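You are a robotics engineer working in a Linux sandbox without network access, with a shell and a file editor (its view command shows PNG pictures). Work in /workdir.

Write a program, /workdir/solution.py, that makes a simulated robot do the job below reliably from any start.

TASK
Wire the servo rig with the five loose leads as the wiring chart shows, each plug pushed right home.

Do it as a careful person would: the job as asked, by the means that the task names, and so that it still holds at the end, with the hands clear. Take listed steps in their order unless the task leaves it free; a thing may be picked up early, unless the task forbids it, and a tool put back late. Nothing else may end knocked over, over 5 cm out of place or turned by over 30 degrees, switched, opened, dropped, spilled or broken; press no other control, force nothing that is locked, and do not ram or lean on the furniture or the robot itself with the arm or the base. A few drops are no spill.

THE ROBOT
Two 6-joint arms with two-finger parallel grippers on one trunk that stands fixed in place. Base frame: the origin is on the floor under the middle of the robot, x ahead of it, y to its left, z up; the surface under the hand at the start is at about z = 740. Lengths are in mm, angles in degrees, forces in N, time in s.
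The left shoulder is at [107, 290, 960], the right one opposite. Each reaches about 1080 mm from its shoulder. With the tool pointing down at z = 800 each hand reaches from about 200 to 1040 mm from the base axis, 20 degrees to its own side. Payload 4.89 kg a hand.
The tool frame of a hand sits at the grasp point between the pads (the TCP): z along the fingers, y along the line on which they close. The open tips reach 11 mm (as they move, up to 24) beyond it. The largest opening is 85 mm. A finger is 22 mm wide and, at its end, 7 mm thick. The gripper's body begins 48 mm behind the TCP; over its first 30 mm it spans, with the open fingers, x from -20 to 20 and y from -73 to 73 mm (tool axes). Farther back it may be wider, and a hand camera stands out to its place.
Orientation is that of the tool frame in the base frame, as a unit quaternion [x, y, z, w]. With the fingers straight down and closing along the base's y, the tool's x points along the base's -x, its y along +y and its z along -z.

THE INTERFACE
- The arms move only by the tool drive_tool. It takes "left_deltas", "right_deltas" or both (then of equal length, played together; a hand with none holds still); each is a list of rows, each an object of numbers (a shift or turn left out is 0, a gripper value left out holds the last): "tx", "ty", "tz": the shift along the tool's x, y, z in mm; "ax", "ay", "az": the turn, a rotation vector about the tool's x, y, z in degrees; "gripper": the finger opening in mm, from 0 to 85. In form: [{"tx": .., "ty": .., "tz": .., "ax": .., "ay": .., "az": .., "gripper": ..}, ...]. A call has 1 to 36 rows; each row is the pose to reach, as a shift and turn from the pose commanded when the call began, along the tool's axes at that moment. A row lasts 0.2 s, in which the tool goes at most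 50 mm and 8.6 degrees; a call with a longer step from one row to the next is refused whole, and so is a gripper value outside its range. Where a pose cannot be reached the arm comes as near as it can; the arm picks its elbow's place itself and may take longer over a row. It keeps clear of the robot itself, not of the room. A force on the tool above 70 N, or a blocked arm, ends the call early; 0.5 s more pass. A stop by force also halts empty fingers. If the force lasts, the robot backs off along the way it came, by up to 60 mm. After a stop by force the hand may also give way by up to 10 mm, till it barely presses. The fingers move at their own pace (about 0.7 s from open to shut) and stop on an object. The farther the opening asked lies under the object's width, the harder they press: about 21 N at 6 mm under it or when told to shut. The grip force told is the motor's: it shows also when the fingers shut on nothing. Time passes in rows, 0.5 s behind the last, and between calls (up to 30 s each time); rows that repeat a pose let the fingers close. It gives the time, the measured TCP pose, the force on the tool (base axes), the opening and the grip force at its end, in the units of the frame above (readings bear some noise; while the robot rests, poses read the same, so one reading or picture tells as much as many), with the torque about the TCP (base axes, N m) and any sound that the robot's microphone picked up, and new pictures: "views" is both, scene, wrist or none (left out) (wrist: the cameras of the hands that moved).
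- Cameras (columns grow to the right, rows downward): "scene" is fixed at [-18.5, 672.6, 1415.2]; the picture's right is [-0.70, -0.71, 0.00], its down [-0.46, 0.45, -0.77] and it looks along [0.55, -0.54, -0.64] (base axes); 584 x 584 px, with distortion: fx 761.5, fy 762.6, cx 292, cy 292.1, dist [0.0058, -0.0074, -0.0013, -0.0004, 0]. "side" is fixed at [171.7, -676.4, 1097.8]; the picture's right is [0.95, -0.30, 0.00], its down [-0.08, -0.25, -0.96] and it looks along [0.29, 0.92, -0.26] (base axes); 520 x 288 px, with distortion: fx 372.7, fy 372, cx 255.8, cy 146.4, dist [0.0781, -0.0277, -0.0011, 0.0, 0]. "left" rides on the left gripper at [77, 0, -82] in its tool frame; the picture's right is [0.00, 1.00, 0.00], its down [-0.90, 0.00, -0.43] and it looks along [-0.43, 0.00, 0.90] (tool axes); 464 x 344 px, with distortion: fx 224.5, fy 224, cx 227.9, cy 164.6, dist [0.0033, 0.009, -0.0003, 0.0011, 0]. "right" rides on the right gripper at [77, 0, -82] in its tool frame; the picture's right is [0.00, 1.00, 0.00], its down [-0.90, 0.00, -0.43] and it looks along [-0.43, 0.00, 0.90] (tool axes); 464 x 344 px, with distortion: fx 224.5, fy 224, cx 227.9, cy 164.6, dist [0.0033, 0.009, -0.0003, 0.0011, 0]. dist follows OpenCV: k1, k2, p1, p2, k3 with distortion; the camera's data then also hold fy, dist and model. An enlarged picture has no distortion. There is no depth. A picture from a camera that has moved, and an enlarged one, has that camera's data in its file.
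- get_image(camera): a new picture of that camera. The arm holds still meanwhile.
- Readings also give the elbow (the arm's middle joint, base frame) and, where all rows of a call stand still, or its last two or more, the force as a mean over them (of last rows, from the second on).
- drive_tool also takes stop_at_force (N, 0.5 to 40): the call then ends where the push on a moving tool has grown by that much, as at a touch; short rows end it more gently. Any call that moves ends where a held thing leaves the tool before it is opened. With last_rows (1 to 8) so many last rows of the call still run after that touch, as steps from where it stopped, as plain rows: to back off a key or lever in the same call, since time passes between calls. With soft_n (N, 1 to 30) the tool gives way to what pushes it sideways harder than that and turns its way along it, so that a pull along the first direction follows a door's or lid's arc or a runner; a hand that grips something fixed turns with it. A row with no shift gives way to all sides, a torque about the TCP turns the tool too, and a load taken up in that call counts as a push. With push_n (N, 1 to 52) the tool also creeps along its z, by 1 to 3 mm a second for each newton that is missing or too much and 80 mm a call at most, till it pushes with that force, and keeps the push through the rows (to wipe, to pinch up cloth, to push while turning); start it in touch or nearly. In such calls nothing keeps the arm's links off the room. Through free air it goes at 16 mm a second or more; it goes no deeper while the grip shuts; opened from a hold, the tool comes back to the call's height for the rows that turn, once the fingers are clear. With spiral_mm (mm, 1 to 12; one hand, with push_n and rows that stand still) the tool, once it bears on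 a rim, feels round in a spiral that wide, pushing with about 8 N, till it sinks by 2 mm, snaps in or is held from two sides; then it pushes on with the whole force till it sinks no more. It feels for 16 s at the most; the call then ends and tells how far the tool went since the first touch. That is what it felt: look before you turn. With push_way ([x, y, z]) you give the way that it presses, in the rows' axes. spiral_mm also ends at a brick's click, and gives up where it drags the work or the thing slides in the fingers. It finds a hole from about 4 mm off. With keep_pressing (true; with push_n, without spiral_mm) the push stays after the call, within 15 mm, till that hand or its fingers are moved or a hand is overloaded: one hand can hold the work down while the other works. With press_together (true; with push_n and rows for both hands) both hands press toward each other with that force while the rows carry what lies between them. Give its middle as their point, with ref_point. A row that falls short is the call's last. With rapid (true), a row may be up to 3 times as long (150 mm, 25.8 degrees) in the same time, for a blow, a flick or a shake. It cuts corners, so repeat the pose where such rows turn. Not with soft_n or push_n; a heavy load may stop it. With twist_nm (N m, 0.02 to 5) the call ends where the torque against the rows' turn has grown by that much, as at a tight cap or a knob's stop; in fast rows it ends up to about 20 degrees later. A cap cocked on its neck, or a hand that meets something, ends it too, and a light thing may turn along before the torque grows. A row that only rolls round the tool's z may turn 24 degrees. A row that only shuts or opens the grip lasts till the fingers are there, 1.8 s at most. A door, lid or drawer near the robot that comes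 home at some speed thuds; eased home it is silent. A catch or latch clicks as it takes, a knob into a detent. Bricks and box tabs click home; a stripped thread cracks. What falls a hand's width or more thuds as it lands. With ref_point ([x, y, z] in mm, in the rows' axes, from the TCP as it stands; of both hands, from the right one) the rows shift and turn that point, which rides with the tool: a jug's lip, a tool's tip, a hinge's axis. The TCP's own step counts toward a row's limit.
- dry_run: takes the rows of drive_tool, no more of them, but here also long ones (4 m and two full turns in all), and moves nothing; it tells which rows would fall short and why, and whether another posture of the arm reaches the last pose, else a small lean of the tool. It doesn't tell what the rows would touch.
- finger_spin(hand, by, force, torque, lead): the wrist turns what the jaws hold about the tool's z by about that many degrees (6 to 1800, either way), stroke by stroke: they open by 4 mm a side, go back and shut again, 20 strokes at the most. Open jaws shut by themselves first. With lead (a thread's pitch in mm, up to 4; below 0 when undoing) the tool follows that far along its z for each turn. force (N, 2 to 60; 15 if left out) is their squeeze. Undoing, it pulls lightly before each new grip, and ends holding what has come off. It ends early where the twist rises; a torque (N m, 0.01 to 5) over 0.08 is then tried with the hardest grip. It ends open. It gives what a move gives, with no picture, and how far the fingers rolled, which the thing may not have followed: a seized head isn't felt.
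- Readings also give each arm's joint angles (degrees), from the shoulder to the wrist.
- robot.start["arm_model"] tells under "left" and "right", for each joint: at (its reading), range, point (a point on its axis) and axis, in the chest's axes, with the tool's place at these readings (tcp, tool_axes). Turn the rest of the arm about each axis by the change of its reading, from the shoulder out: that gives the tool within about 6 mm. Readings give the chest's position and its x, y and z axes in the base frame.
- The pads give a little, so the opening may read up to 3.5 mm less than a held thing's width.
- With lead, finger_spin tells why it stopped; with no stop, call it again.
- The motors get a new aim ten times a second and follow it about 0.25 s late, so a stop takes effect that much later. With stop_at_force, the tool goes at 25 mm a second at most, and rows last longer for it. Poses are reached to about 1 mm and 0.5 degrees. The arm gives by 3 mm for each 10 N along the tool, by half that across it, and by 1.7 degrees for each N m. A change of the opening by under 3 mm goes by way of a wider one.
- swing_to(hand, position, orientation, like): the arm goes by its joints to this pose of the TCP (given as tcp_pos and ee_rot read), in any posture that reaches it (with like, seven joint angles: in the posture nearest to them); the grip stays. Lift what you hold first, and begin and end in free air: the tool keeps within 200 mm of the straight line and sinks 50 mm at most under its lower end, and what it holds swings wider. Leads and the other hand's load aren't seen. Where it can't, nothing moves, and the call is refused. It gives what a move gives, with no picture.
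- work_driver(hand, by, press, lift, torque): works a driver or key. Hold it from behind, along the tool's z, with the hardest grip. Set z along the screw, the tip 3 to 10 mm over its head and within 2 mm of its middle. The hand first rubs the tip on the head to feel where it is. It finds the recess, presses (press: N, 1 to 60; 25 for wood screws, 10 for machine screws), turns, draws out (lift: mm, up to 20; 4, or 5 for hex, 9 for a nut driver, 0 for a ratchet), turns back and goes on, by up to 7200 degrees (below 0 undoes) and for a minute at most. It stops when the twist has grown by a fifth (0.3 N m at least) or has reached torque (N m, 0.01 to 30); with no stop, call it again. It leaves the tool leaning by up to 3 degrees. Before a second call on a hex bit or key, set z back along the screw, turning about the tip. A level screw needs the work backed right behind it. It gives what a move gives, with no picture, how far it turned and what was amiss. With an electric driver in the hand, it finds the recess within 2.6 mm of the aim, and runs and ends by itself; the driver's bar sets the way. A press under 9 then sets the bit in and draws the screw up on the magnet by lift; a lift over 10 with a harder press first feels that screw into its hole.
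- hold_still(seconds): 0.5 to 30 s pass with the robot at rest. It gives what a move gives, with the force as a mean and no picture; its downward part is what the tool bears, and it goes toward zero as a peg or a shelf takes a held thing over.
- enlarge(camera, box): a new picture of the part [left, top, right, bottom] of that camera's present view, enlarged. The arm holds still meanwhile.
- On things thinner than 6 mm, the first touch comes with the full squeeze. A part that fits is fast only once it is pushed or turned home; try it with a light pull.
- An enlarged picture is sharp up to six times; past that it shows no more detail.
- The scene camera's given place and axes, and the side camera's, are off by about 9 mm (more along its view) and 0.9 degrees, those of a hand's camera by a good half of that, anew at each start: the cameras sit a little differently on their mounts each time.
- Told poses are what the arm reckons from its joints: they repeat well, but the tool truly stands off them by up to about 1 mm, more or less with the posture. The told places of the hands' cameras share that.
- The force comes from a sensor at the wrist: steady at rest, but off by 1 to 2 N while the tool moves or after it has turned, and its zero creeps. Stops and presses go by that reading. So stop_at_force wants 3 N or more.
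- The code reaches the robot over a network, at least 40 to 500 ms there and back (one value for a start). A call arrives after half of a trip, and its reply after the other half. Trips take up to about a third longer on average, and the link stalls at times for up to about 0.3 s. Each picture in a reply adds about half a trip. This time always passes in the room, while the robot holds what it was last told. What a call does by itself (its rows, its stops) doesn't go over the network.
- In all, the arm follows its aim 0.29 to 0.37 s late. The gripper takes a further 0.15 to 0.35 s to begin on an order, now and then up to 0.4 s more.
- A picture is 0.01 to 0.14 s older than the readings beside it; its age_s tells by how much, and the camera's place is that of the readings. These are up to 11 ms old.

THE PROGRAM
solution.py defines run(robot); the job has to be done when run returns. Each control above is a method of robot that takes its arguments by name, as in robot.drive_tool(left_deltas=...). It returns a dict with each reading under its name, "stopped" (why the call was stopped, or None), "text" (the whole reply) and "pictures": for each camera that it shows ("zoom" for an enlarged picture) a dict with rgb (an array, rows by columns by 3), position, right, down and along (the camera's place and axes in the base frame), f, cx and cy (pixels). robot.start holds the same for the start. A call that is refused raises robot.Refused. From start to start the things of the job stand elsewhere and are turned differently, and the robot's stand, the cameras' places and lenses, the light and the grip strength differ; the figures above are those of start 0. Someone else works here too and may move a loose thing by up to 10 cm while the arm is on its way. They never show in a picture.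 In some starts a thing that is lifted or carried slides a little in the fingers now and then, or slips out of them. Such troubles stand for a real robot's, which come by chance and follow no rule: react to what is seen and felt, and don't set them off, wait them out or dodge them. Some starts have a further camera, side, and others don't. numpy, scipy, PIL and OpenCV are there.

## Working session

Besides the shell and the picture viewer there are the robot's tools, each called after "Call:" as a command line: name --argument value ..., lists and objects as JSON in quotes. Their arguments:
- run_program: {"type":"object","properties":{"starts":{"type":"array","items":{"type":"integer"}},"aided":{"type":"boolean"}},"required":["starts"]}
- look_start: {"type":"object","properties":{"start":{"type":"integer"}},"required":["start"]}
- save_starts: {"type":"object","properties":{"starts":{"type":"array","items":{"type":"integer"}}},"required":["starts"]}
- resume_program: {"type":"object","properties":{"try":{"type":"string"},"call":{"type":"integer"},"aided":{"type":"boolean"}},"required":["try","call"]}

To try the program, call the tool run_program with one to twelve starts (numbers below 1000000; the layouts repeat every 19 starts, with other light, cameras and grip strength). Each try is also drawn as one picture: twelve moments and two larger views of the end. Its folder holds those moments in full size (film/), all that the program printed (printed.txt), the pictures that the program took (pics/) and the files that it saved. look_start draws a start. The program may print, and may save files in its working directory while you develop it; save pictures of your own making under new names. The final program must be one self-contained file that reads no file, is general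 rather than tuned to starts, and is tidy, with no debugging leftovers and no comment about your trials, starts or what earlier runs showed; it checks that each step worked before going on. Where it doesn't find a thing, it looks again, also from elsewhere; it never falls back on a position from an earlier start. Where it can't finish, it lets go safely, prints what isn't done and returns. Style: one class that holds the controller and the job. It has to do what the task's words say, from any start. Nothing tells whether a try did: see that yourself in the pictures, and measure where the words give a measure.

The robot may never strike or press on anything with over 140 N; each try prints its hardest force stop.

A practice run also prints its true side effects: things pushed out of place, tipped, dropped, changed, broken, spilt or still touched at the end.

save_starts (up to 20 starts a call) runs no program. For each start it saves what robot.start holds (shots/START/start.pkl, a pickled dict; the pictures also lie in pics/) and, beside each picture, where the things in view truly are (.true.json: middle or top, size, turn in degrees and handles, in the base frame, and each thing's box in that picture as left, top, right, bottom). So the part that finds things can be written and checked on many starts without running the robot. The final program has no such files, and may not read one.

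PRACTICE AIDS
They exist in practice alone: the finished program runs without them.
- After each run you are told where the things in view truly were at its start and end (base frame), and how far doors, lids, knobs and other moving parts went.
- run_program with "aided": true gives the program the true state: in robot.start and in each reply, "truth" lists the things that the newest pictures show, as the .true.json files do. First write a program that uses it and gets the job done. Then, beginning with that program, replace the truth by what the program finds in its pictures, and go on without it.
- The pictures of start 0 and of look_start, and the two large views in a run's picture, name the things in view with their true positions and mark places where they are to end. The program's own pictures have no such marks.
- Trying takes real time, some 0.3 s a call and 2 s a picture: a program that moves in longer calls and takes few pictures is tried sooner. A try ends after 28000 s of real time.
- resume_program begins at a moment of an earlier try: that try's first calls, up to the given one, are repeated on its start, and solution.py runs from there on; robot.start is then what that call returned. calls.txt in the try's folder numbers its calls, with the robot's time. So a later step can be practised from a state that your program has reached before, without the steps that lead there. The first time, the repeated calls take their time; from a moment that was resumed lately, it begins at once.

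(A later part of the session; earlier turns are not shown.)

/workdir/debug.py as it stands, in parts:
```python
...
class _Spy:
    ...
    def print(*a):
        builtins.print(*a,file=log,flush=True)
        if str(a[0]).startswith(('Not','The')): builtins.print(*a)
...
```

View /workdir/v/final_a.png

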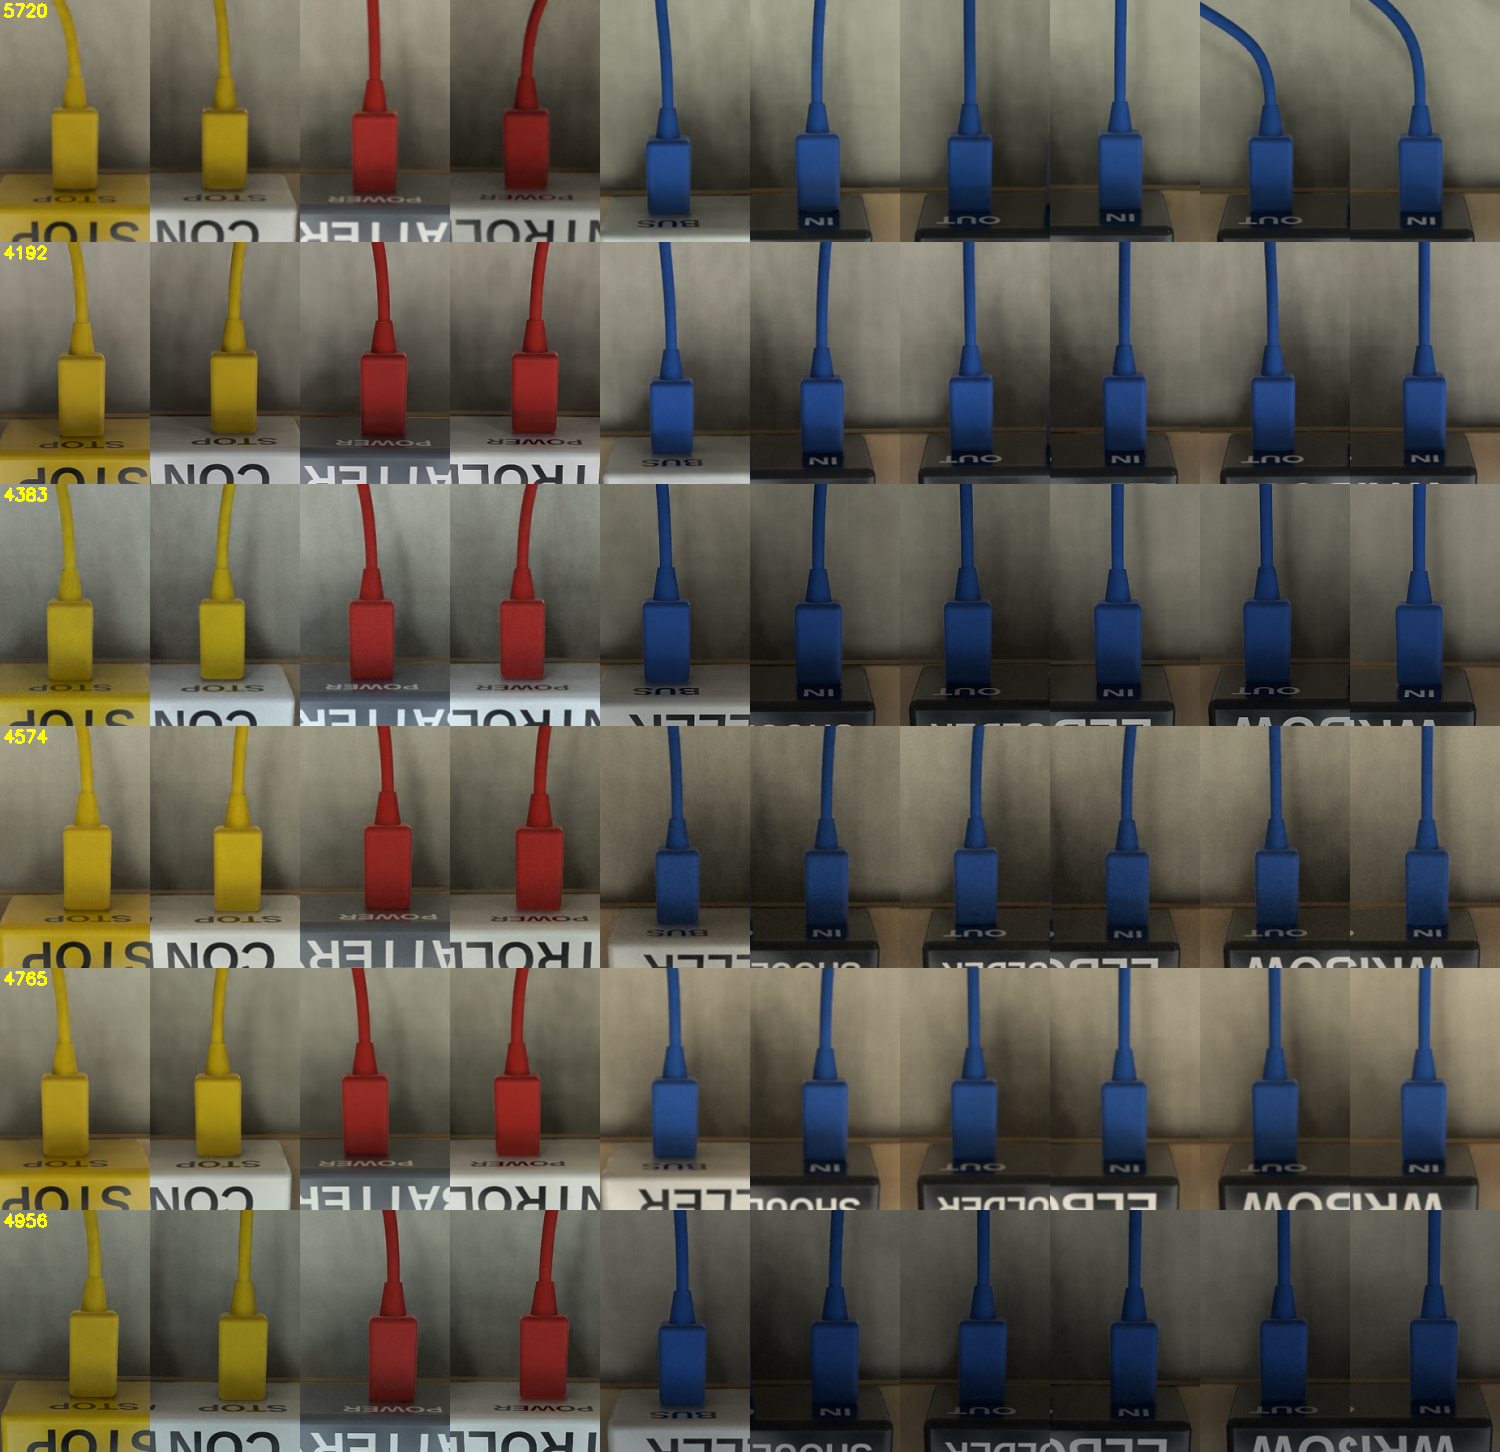

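View /workdir/v/final_b.png

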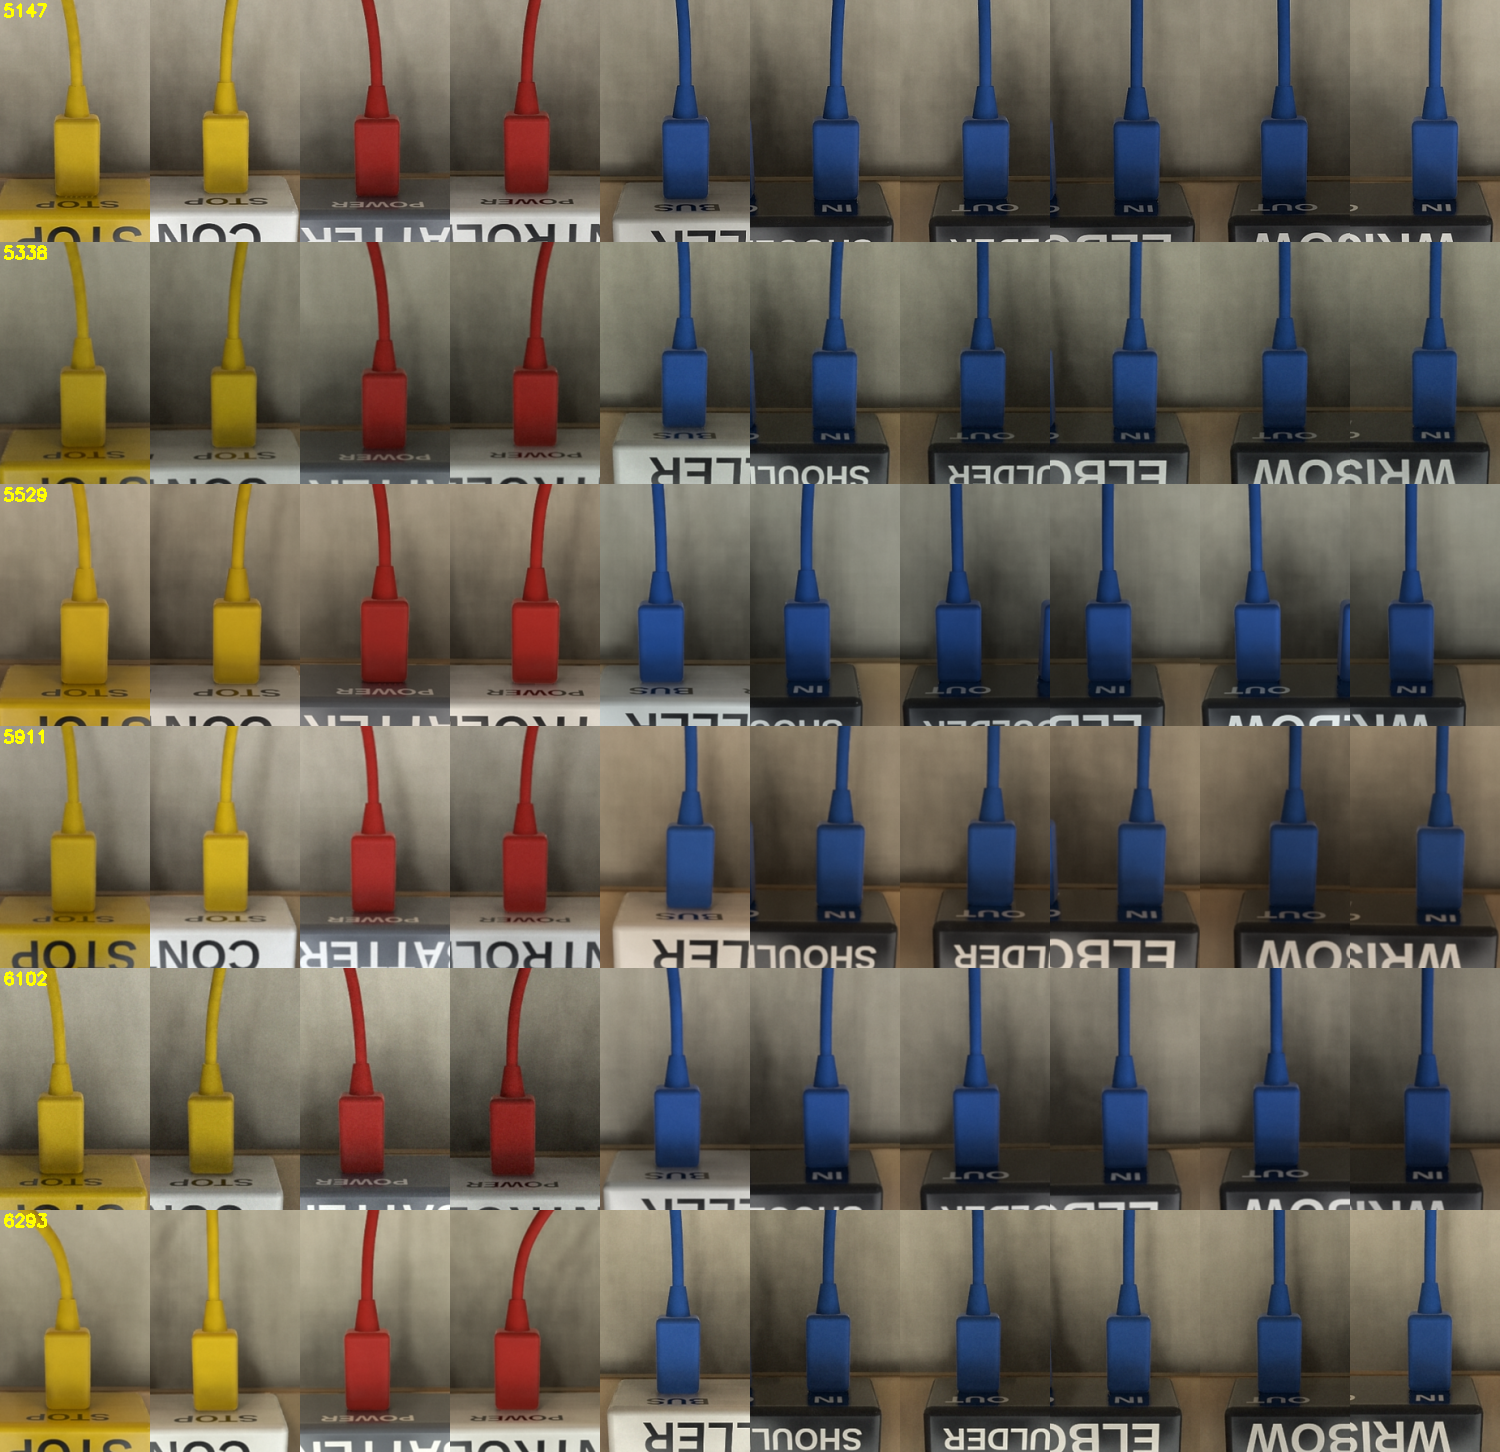

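```bash
cd /workdir && cat src/10_geo.py
```

```text
# ---------------------------------------------------------------- geometry

def turn(axis, degrees):
    return cv2.Rodrigues(np.radians(degrees) * np.eye(3)["xyz".index(axis)])[0]


def wrap(degrees):
    return (degrees + 180.0) % 360.0 - 180.0


def direction(degrees):
    angle = np.radians(degrees)
    return np.stack([np.cos(angle), np.sin(angle)], -1)


def bearing(vectors):
    return np.degrees(np.arctan2(vectors[..., 1], vectors[..., 0]))


def changed(thing, **changes):
    return SimpleNamespace(**{**vars(thing), **changes})


def tool_axes(yaw=0.0, tilt=0.0, spin=0.0):
    """Fingers down, leaning forward by tilt, with the camera looking towards yaw."""
    return turn("z", yaw) @ turn("y", 180.0 - tilt) @ turn("z", spin)


def rig_frame(pose):
    """Origin and axes of the rig from its x, y, z and yaw."""
    return np.array(pose[:3]), turn("z", pose[3])


def socket_place(name):
    return np.array([0.0, SOCKETS[name][0], SOCKET_HEIGHT])


def make_view(picture):
    """A picture with its camera's data, in the base frame."""
    u, _, vt = np.linalg.svd(np.array([picture[k] for k in ("right", "down", "along")], float).T)
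    return SimpleNamespace(
        rgb=np.asarray(picture["rgb"], np.float32), place=np.array(picture["position"], float),
        axes=u @ vt, focal=np.array([picture["f"], picture.get("fy", picture["f"])]),
        centre=np.array([picture["cx"], picture["cy"]]), dist=picture.get("dist"))


def reframe(view, origin, axes, mount=np.zeros(6)):
    """The view in another frame, with the camera moved by its mounting error."""
    place = view.place + view.axes @ mount[:3]
    camera_axes = view.axes @ Rotation.from_rotvec(mount[3:], degrees=True).as_matrix()
    return changed(view, place=(place - origin) @ axes, axes=axes.T @ camera_axes)


def project(view, points):
    local = (np.asarray(points, float) - view.place) @ view.axes
    depth = np.maximum(local[..., 2], 1e-3)
    x, y = local[..., 0] / depth, local[..., 1] / depth
    if view.dist is not None:
        k1, k2, p1, p2, k3 = view.dist[:5]
        r = np.minimum(x * x + y * y, 4.0)
        gain = 1 + r * (k1 + r * (k2 + r * k3))
        x, y = (x * gain + 2 * p1 * x * y + p2 * (r + 2 * x * x),
                y * gain + 2 * p2 * x * y + p1 * (r + 2 * y * y))
    return np.stack([x, y], -1) * view.focal + view.centre


def in_picture(view, pixels, margin=0.0):
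    size = np.array(view.rgb.shape[1::-1]) - 1
    return np.all((pixels >= margin) & (pixels <= size - margin), -1)


def sample(image, pixels):
    pixels = np.clip(pixels, -1e4, 1e4).astype(np.float32)
    return cv2.remap(image, pixels[..., 0], pixels[..., 1], cv2.INTER_LINEAR)


def plane_points(xs, ys, z):
    """A level grid, indexed by x and then y."""
    x, y = np.meshgrid(xs, ys, indexing="ij")
    return np.stack([x, y, np.full(x.shape, float(z))], -1)


def seen_at_height(eye, point, z):
    """Where the line of sight through a point meets the level z."""
    return (eye + (point - eye) * (z - eye[2]) / (point[2] - eye[2]))[:2]


# ---------------------------------------------------------------- colours

def balance(rgb):
    """Scale the channels so that the table, the largest pale thing in view, comes out grey."""
    pixels = rgb[::3, ::3].reshape(-1, 3)
    top, low = pixels.max(1), pixels.min(1)
    pale = pixels[(low > 0.6 * top) & (top > 0.55 * np.percentile(top, 85))]
    if len(pale) < 100:
        return rgb
    grey = np.median(pale, 0)
    return rgb * (grey.mean() / grey).astype(np.float32)


def colour_strength(rgb, colour):
    """How strongly each pixel has the colour: 0 on the table, about 0.5 on a thing of it."""
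    r, g, b = np.moveaxis(rgb, -1, 0)
    excess = {"blue": np.minimum(b - r, 2.5 * (b - g)),
              "red": r - g - 2 * np.maximum(g - b, 0),
              "yellow": np.minimum(r, g) - b - np.maximum(r - 1.15 * g, 0),
              "orange": np.minimum(1.5 * (r - 1.2 * g), 3 * (g - b))}[colour]
    return excess / (rgb.max(-1) + 25.0)


# ---------------------------------------------------------------- finding the rig

def landmark_blobs(view, colour, height):
    """Middles of the blobs of a colour that have the size of the button or of a servo's horn."""
    xs, ys = np.arange(250.0, 950.0, 2), np.arange(-750.0, 750.0, 2)
    strength = colour_strength(balance(view.rgb), colour)
    mask = sample(strength, project(view, plane_points(xs, ys, TABLE_Z + height))) > 0.25
    mask = ndimage.binary_opening(ndimage.binary_closing(mask, np.ones((3, 3))), np.ones((3, 3)))
    _, _, stats, middles = cv2.connectedComponentsWithStats(mask.astype(np.uint8))
    return [np.array([xs[0] + 2 * row, ys[0] + 2 * column])
            for (column, row), area in zip(middles[1:], stats[1:, 4] * 4) if 250 < area < 1600]


def locate_rig(views):
    """The rig's rough pose from the stop button and the three horns, or None."""
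    model = np.array([complex(*place[:2]) for _, place in LANDMARKS])
    kinds = {(colour, place[2]) for colour, place in LANDMARKS}
    blobs = {colour: np.array([complex(*middle) for view in views
                               for middle in landmark_blobs(view, colour, height)])
             for colour, height in kinds}
    found = [blobs[colour] for colour, _ in LANDMARKS]
    if not all(len(candidates) for candidates in found):
        return None
    best, best_miss = None, 14.0
    for button, horn in itertools.product(found[0], found[-1]):
        heading = np.exp(1j * np.angle((horn - button) / (model[-1] - model[0])))
        expected = (button + horn) / 2 + heading * (model - (model[0] + model[-1]) / 2)
        nearest = np.array([c[np.argmin(abs(c - e))] for c, e in zip(found, expected)])
        miss = abs(nearest - expected).max()
        if miss < best_miss:
            origin = (nearest - heading * model).mean()
            best = np.array([origin.real, origin.imag, TABLE_Z, np.degrees(np.angle(heading))])
            best_miss = miss
    return best


FACE_STEP = 0.25


def mouth_template(kind):
    """The look of a socket's mouth from the front."""
    z, y = np.mgrid[-28:29, -38:39] * FACE_STEP
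    if "slot" in kind:
        outside = np.maximum(abs(y) - 5.8, abs(z) - 3.55)
    else:
        outside = np.hypot(y, z) - (4.6 if kind == "wide hole" else 3.35)
    hole = np.clip(0.5 - outside / FACE_STEP, 0, 1)
    ring = np.clip(1.7 - abs(outside - 0.3) / FACE_STEP, 0, 1)
    look = {"ringed slot": ring - 0.08 * hole, "ringed hole": ring - 0.7 * hole}.get(kind, -hole)
    return cv2.GaussianBlur(look.astype(np.float32), (0, 0), 1.4)


def mouth_scores(view, name, reach):
    """How well the socket's mouth fits at each shift along the face (rows: up, columns: left)."""
    template = mouth_template(SOCKETS[name][1])
    rows, columns = np.array(template.shape) // 2 + int(reach / FACE_STEP)
    z, y = np.mgrid[-rows:rows + 1, -columns:columns + 1] * FACE_STEP
    pixels = project(view, socket_place(name) + np.stack([0 * y, y, z], -1))
    face = sample(view.rgb.mean(-1), pixels)
    return cv2.matchTemplate(face, template, cv2.TM_CCOEFF_NORMED)


def find_mouths(view, reach):
    """Pixels of the sockets' mouths, sought as one pattern within reach of where they should be."""
    names = [n for n in SOCKETS if in_picture(view, project(view, socket_place(n)), 18)]
    if not names:
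        return {}
    scores = {name: mouth_scores(view, name, reach) for name in names}
    slack = 2 * int(min(reach, 3.5) / FACE_STEP) + 1
    pattern = sum(np.maximum(ndimage.maximum_filter(s, slack), 0) ** 2 for s in scores.values())
    near = ndimage.maximum_filter(pattern == pattern.max(), slack)
    mouths = {}
    for name, score in scores.items():
        row, column = np.unravel_index(np.argmax(score * near), score.shape)
        if score[row, column] > 0.5 and 0 < min(row, column) and max(row, column) < len(score) - 1:
            patch = score[row - 1:row + 2, column - 1:column + 2]
            peak = np.array([column + peak_shift(patch[1]), row + peak_shift(patch[:, 1])])
            shift = (peak - len(score) // 2) * FACE_STEP
            mouths[name] = project(view, socket_place(name) + np.r_[0, shift])
    return mouths


def peak_shift(three):
    bend = three[0] - 2 * three[1] + three[2]
    return float(np.clip(0.5 * (three[0] - three[2]) / min(bend, -1e-6), -1, 1))


def adjust(sightings, state, rough_pose):
    """Fit the rig's pose (4 values) and the camera's mounting error (6) to sighted mouths."""
    prior = np.r_[rough_pose, np.zeros(6)]
    spread = np.array([12, 12, 1.5, 1.5, 4, 4, 4, 0.6, 0.6, 0.6])

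    def misses(values):
        parts = [np.zeros(0)]
        for view, mouths in sightings:
            if mouths:
                seen = reframe(view, *rig_frame(values[:4]), values[4:])
                pixels = project(seen, [socket_place(name) for name in mouths])
                parts.append((pixels - list(mouths.values())).ravel())
        return np.concatenate(parts)

    fit = least_squares(lambda v: np.r_[misses(v) / 0.4, 0.6 * (v - prior) / spread], state,
                        loss="soft_l1", x_scale=spread)
    return fit.x, abs(misses(fit.x))
```

```bash
cd /workdir && cat src/20_leads.py; python3 - <<'E'
import ast,re
s=open('/workdir/solution.py').read(); t=ast.parse(s)
names=[n.name for n in ast.walk(t) if isinstance(n,ast.FunctionDef)]+[x.id for n in t.body if isinstance(n,ast.Assign) for x in n.targets if isinstance(x,ast.Name)]
print('unused:',[n for n in names if len(re.findall(r'\b'+n+r'\b',s))<2])
print([l for l in s.splitlines() if 'print(' in l])
E
python3 -m pyflakes solution.py 2>&1 | head
```

```text
# ---------------------------------------------------------------- finding plugs

def top_view(views, xs, ys, z):
    """Views from one place joined into a picture of the level z (rows: x, columns: y)."""
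    points, step, eye = plane_points(xs, ys, z), xs[1] - xs[0], views[0].place
    rgb = np.zeros(points.shape, np.float32)
    for view in views:
        pixels = project(view, points)
        inside = in_picture(view, pixels)
        rgb[inside] = sample(balance(view.rgb), pixels)[inside]
    return SimpleNamespace(
        rgb=rgb, place=eye, axes=np.array([[0.0, 1, 0], [1, 0, 0], [0, 0, -1]]), dist=None,
        focal=np.full(2, (eye[2] - z) / step), centre=(eye[1::-1] - [ys[0], xs[0]]) / step,
        xs=xs, ys=ys, z=z)


def colour_mask(rgb, colour):
    """0 off the colour and 1 on it, with soft edges."""
    return np.clip((colour_strength(rgb, colour) - 0.1) / 0.2, 0, 1)


def map_value(image, top, points):
    """A top view's image at points (x, y) of its level."""
    step = top.xs[1] - top.xs[0]
    cells = (np.asarray(points) - [top.xs[0], top.ys[0]]) / step
    return ndimage.map_coordinates(image, np.moveaxis(cells, -1, 0), order=1)


def outline_distance(view, pixels, place, axes):
    """Signed distance (mm) of pixels from the outline of a plug's body and boot."""
    rounding = 1.5
    corners = np.array(list(itertools.product((-1, 1), repeat=3))) * (BODY / 2 - rounding)
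    spine = np.array([[-13.0, 0, 0], [BOOT_END + 0.5, 0, 0], [BOOT_END - 20, 0, 0]])
    points = place + np.vstack([corners, spine]) @ axes.T
    image = project(view, points)
    scale = view.focal.mean() / ((points - view.place) @ view.axes[:, 2])

    def from_segment(a, b):
        share = np.clip((pixels - a) @ (b - a) / max((b - a) @ (b - a), 1e-9), 0, 1)
        return np.linalg.norm(pixels - a - share[:, None] * (b - a), axis=1), share

    hull = image[cv2.convexHull(image[:8].astype(np.float32), returnPoints=False).ravel()]
    edges = list(zip(hull, np.roll(hull, -1, 0)))
    inside = np.all([(pixels - a) @ [a[1] - b[1], b[0] - a[0]] >= 0 for a, b in edges], 0)
    body = np.min([from_segment(a, b)[0] for a, b in edges], 0) * np.where(inside, -1, 1)
    boot, share = from_segment(image[8], image[9])
    cable, _ = from_segment(image[9], image[10])
    return np.min([body / scale[:8].mean() - rounding, cable / scale[9] - CABLE_RADIUS,
                   boot / scale[8:10].mean() - (4.0 - 1.5 * share) + 0.7 * (share >= 1)], 0)


def plug_axes(heading, pitch=0.0):
    return turn("z", heading) @ turn("y", pitch)


def fit_plug(view, mask, guess, spread):
    """Fit a plug's outline to a colour mask.

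    The pose is x, y, z, heading and pitch; spread says how far each may be off (0: it is known).
    Gives the pose and the share of the outline's inside that has the colour.
    """
    guess, spread = np.array(guess, float), np.array(spread, float)
    free, pose = spread > 0, guess.copy()
    pixel = ((guess[:3] - view.place) @ view.axes[:, 2]) / view.focal.mean()

    def distance(pixels, values):
        pose[free] = values
        return outline_distance(view, pixels, pose[:3], plug_axes(*pose[3:]))

    def around(blur):
        stride, radius = max(1, int(blur / pixel)), int(42 / pixel)
        middle = project(view, pose[:3]).astype(int)
        grid = np.mgrid[-radius:radius:stride, -radius:radius:stride].reshape(2, -1).T + middle
        cut = project(view, pose[:3] + plug_axes(*pose[3:]) @ [BOOT_END - 5, 0, 0])
        grid = grid[in_picture(view, grid) & ((grid - cut) @ (middle - cut) > 0)]
        return grid, distance(grid, pose[free]), mask[grid[:, 1], grid[:, 0]]

    for blur in (1.5, max(0.3, 0.7 * pixel)):
        grid, outside, seen = around(blur)
        band = abs(outside) < 5 * blur
        if band.sum() < 30:
            return guess, 0.0
        grid, seen = grid[band], seen[band]
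        weight = 40 / np.sqrt(len(seen))

        def misses(values):
            drawn = 0.5 - 0.5 * np.tanh(distance(grid, values) / blur)
            return np.r_[weight * (drawn - seen), 0.3 * (values - guess[free]) / spread[free]]

        pose[free] = least_squares(misses, pose[free], x_scale=spread[free], method="lm",
                                   xtol=1e-5, ftol=1e-4, max_nfev=80).x
    _, outside, seen = around(1.0)
    return pose, float(seen[outside < -0.5].mean()) if (outside < -0.5).any() else 0.0


def plug_template(heading):
    """Weights that respond to a plug's body and boot, and not to cables."""
    x, y = np.mgrid[-30:31, -30:31]
    cos, sin = direction(heading)
    along, across = x * cos + y * sin, abs(y * cos - x * sin)
    body = (abs(along) <= 12) & (across <= 7)
    boot = (along < -15) & (along > -29) & (across <= 2)
    shoulders = (along < -19) & (along > -27) & (across > 6) & (across < 11)
    front = (along > 17) & (along < 24) & (across < 8)
    sides = (abs(along) <= 12) & (across > 11) & (across < 16)
    parts = ((body, 0.8), (boot, 0.2), (shoulders, -0.1), (front, -0.2), (sides, -0.25))
    return sum(part * weight / part.sum() for part, weight in parts).astype(np.float32)


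def find_plugs(top, mask, count, known):
    """Poses of up to count more plugs that lie on the table, in a top view of 1 mm a pixel.

    Where a cable of another colour may hide a part of a plug, the mask counts half.
    """
    if count == 0:
        return []
    colourful = np.ptp(top.rgb, axis=-1) > 0.3 * (top.rgb.max(-1) + 25)
    beside = ndimage.maximum_filter(mask, 13) * colourful * (top.xs[:, None] < -8)
    mask = np.maximum(mask, 0.5 * beside).astype(np.float32)
    for plug in known:
        outside = outline_distance(top, np.c_[columns, rows], plug.pose[:3], plug_axes(0))
        mask[rows[outside < 3], columns[outside < 3]] = 0
    headings = np.arange(-180, 180, 10)
    responses = np.array([cv2.filter2D(mask, -1, plug_template(h)) for h in headings])
    best, x, y = responses.max(0), *np.meshgrid(top.xs, top.ys, indexing="ij")
    plugs = []
    while len(plugs) < count and best.max() > 0.4:
        row, column = np.unravel_index(best.argmax(), best.shape)
        guess = [top.xs[row], top.ys[column], BODY[2] / 2,
                 headings[responses[:, row, column].argmax()], 0]
        pose, cover = fit_plug(top, mask, guess, (3, 3, 0, 10, 0))
        best[np.hypot(x - guess[0], y - guess[1]) < 14] = 0
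        if cover > 0.55 and all(np.linalg.norm(pose[:2] - p[:2]) > 13 for p in plugs):
            plugs.append(pose)
    return plugs


def fit_seated(view, mask, home):
    """Fit a plug in a socket by its rear alone, as the rig may have the same colour."""
    row = int(project(view, home[:3] - [5, 0, 0])[1])
    return fit_plug(changed(view, rgb=view.rgb[:row]), mask, home, (3, 3, 0, 0, 0))


def shortfall(view, mask, home):
    """How far a plug's rear is from that of a plug at home; infinite if there is none."""
    pose, cover = fit_seated(view, mask, home)
    return max(home[0] - pose[0], 0.6 * abs(pose[1] - home[1])) if cover > 0.5 else np.inf


# ---------------------------------------------------------------- tracing cables

TRACE_STEP = 4.0


def boot_end(top, pose):
    """Where a plug's cable begins in a top view."""
    return seen_at_height(top.place, pose[:3] + plug_axes(*pose[3:]) @ [BOOT_END, 0, 0], top.z)


def follow_cable(top, toll, start, ends, length):
    """The likeliest course of a cable of about this length from one plug to each of some others.

    A beam search that pays toll for every step off the cable's colour, and also for bending.
    A course may be short of the length, at a price, as it passes over a tight kink.
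    Gives (cost, points, total turn) by the end's index.
    """
    bends = np.arange(-25.0, 26.0, 5.0)
    places, headings = boot_end(top, start)[None], np.array([start[3] + 180.0])
    costs, trail, courses = np.zeros(1), [], {}
    goals = [boot_end(top, end) for end in ends]
    for count in range(1, int(1.15 * length / TRACE_STEP)):
        parents = np.repeat(np.arange(len(costs)), len(bends))
        bend = np.tile(bends, len(costs))
        headings = headings[parents] + bend
        steps = TRACE_STEP * direction(headings)
        places = places[parents] + steps
        costs = costs[parents] + (bend / 16) ** 2 + 2 + sum(
            map_value(toll - 1, top, places - share * steps) for share in (0, 0.5))
        order = np.argsort(costs)[:12000]
        cells = np.round(np.c_[places / 1.5, headings / 10][order]) @ [1e6, 1e3, 1]
        keep = order[np.sort(np.unique(cells, return_index=True)[1])[:1200]]
        places, headings, costs = places[keep], headings[keep], costs[keep]
        trail.append((places, parents[keep]))
        if count * TRACE_STEP < 0.6 * length:
            continue
        excess = max((count * TRACE_STEP - length) / 7.0, -6.0)
        for index, (goal, end) in enumerate(zip(goals, ends)):
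            gap, kink = np.linalg.norm(places - goal, axis=1), wrap(end[3] - headings)
            total = costs + (gap / 2.5) ** 2 + (kink / 20) ** 2 + excess ** 2
            state = int(total.argmin())
            if total[state] < courses.get(index, [np.inf])[0]:
                cost, whole_turn = total[state], headings[state] + kink[state] - start[3] - 180
                points = []
                for earlier, links in reversed(trail):
                    points.append(earlier[state])
                    state = links[state]
                courses[index] = (cost, np.array([boot_end(top, start)] + points[::-1]), whole_turn)
    return courses


def pairings(items):
    """All ways to split the items into pairs."""
    if not items:
        yield []
    for partner in items[1:]:
        for rest in pairings([item for item in items[1:] if item != partner]):
            yield [(items[0], partner)] + rest


def trace_leads(top, masks, colour, plugs, earlier):
    """Join the plugs of one colour in pairs by their cables; gives the leads and how sure it is.

    Pairs that lie as one of the earlier leads lay are favoured, the more so once plugged in.
    """
    ridge = cv2.GaussianBlur(np.maximum(colour_strength(top.rgb, colour), 0), (0, 0), 1.0)
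    level = np.maximum(ndimage.maximum_filter(ridge, 7), 0.15)
    hidden = np.max([mask for other, mask in masks.items() if other != colour], 0)
    toll = np.clip(1 - ridge / level, 0, 1) * (1 - 0.6 * hidden)
    courses = {}
    for a in range(len(plugs) - 1):
        found = follow_cable(top, toll, plugs[a].pose, [p.pose for p in plugs[a + 1:]],
                             CABLE_LENGTH[colour])
        courses.update({(a, a + 1 + k): course for k, course in found.items()})

    def novelty(pair):
        moves = [sum(np.linalg.norm(plugs[k].pose[:2] - end.pose[:2]) for k, end in zip(pair, ends))
                 for lead in earlier for ends in (lead.ends, lead.ends[::-1])]
        return min(moves + [120]) / (3 if all(plugs[k].socket for k in pair) else 10)

    def cost(pairs):
        shared = sum((np.linalg.norm(courses[p][1][:, None] - courses[q][1], axis=2).min(1) < 2.6)
                     .sum() for p, q in itertools.combinations(pairs, 2))
        return sum(courses[pair][0] + novelty(pair) for pair in pairs) + 1.5 * shared

    ranked = sorted((cost(pairs), pairs) for pairs in pairings(list(range(len(plugs)))))
    leads = []
    for a, b in ranked[0][1]:
        cost, points, whole_turn = courses[a, b]
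        leads.append(SimpleNamespace(colour=colour, ends=[plugs[a], plugs[b]], course=points,
                                     turn=whole_turn, cost=cost))
    return leads, ranked[1][0] - ranked[0][0] if len(ranked) > 1 else np.inf


def resample(points, count):
    where = np.linspace(0, len(points) - 1, count)
    return np.stack([np.interp(where, np.arange(len(points)), axis) for axis in points.T], -1)


def cable_glow(top, lead):
    """How vivid a cable is at each point of its course: 1, but less where hidden or shaded."""
    vivid = colour_strength(top.rgb, lead.colour) * (top.rgb.max(-1) + 25)
    fine = resample(lead.course, 4 * len(lead.course))
    across = direction(bearing(np.gradient(fine, axis=0)) + 90)
    seen = np.max([map_value(vivid, top, fine + shift * across) for shift in (-0.8, 0, 0.8)], 0)
    glow = seen / np.maximum(ndimage.percentile_filter(seen, 70, 41), 20)
    return ndimage.minimum_filter(glow, 9)[2::4]
unused: ['__init__']
['                print("Not done: the rig was not found, and no lead is plugged in.")', '            print("The robot refused a call:", refusal)', '        print("Not done: no plug is home in " + ", ".join(undone) + "." if undone']
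python3.13: No module named pyflakes
```

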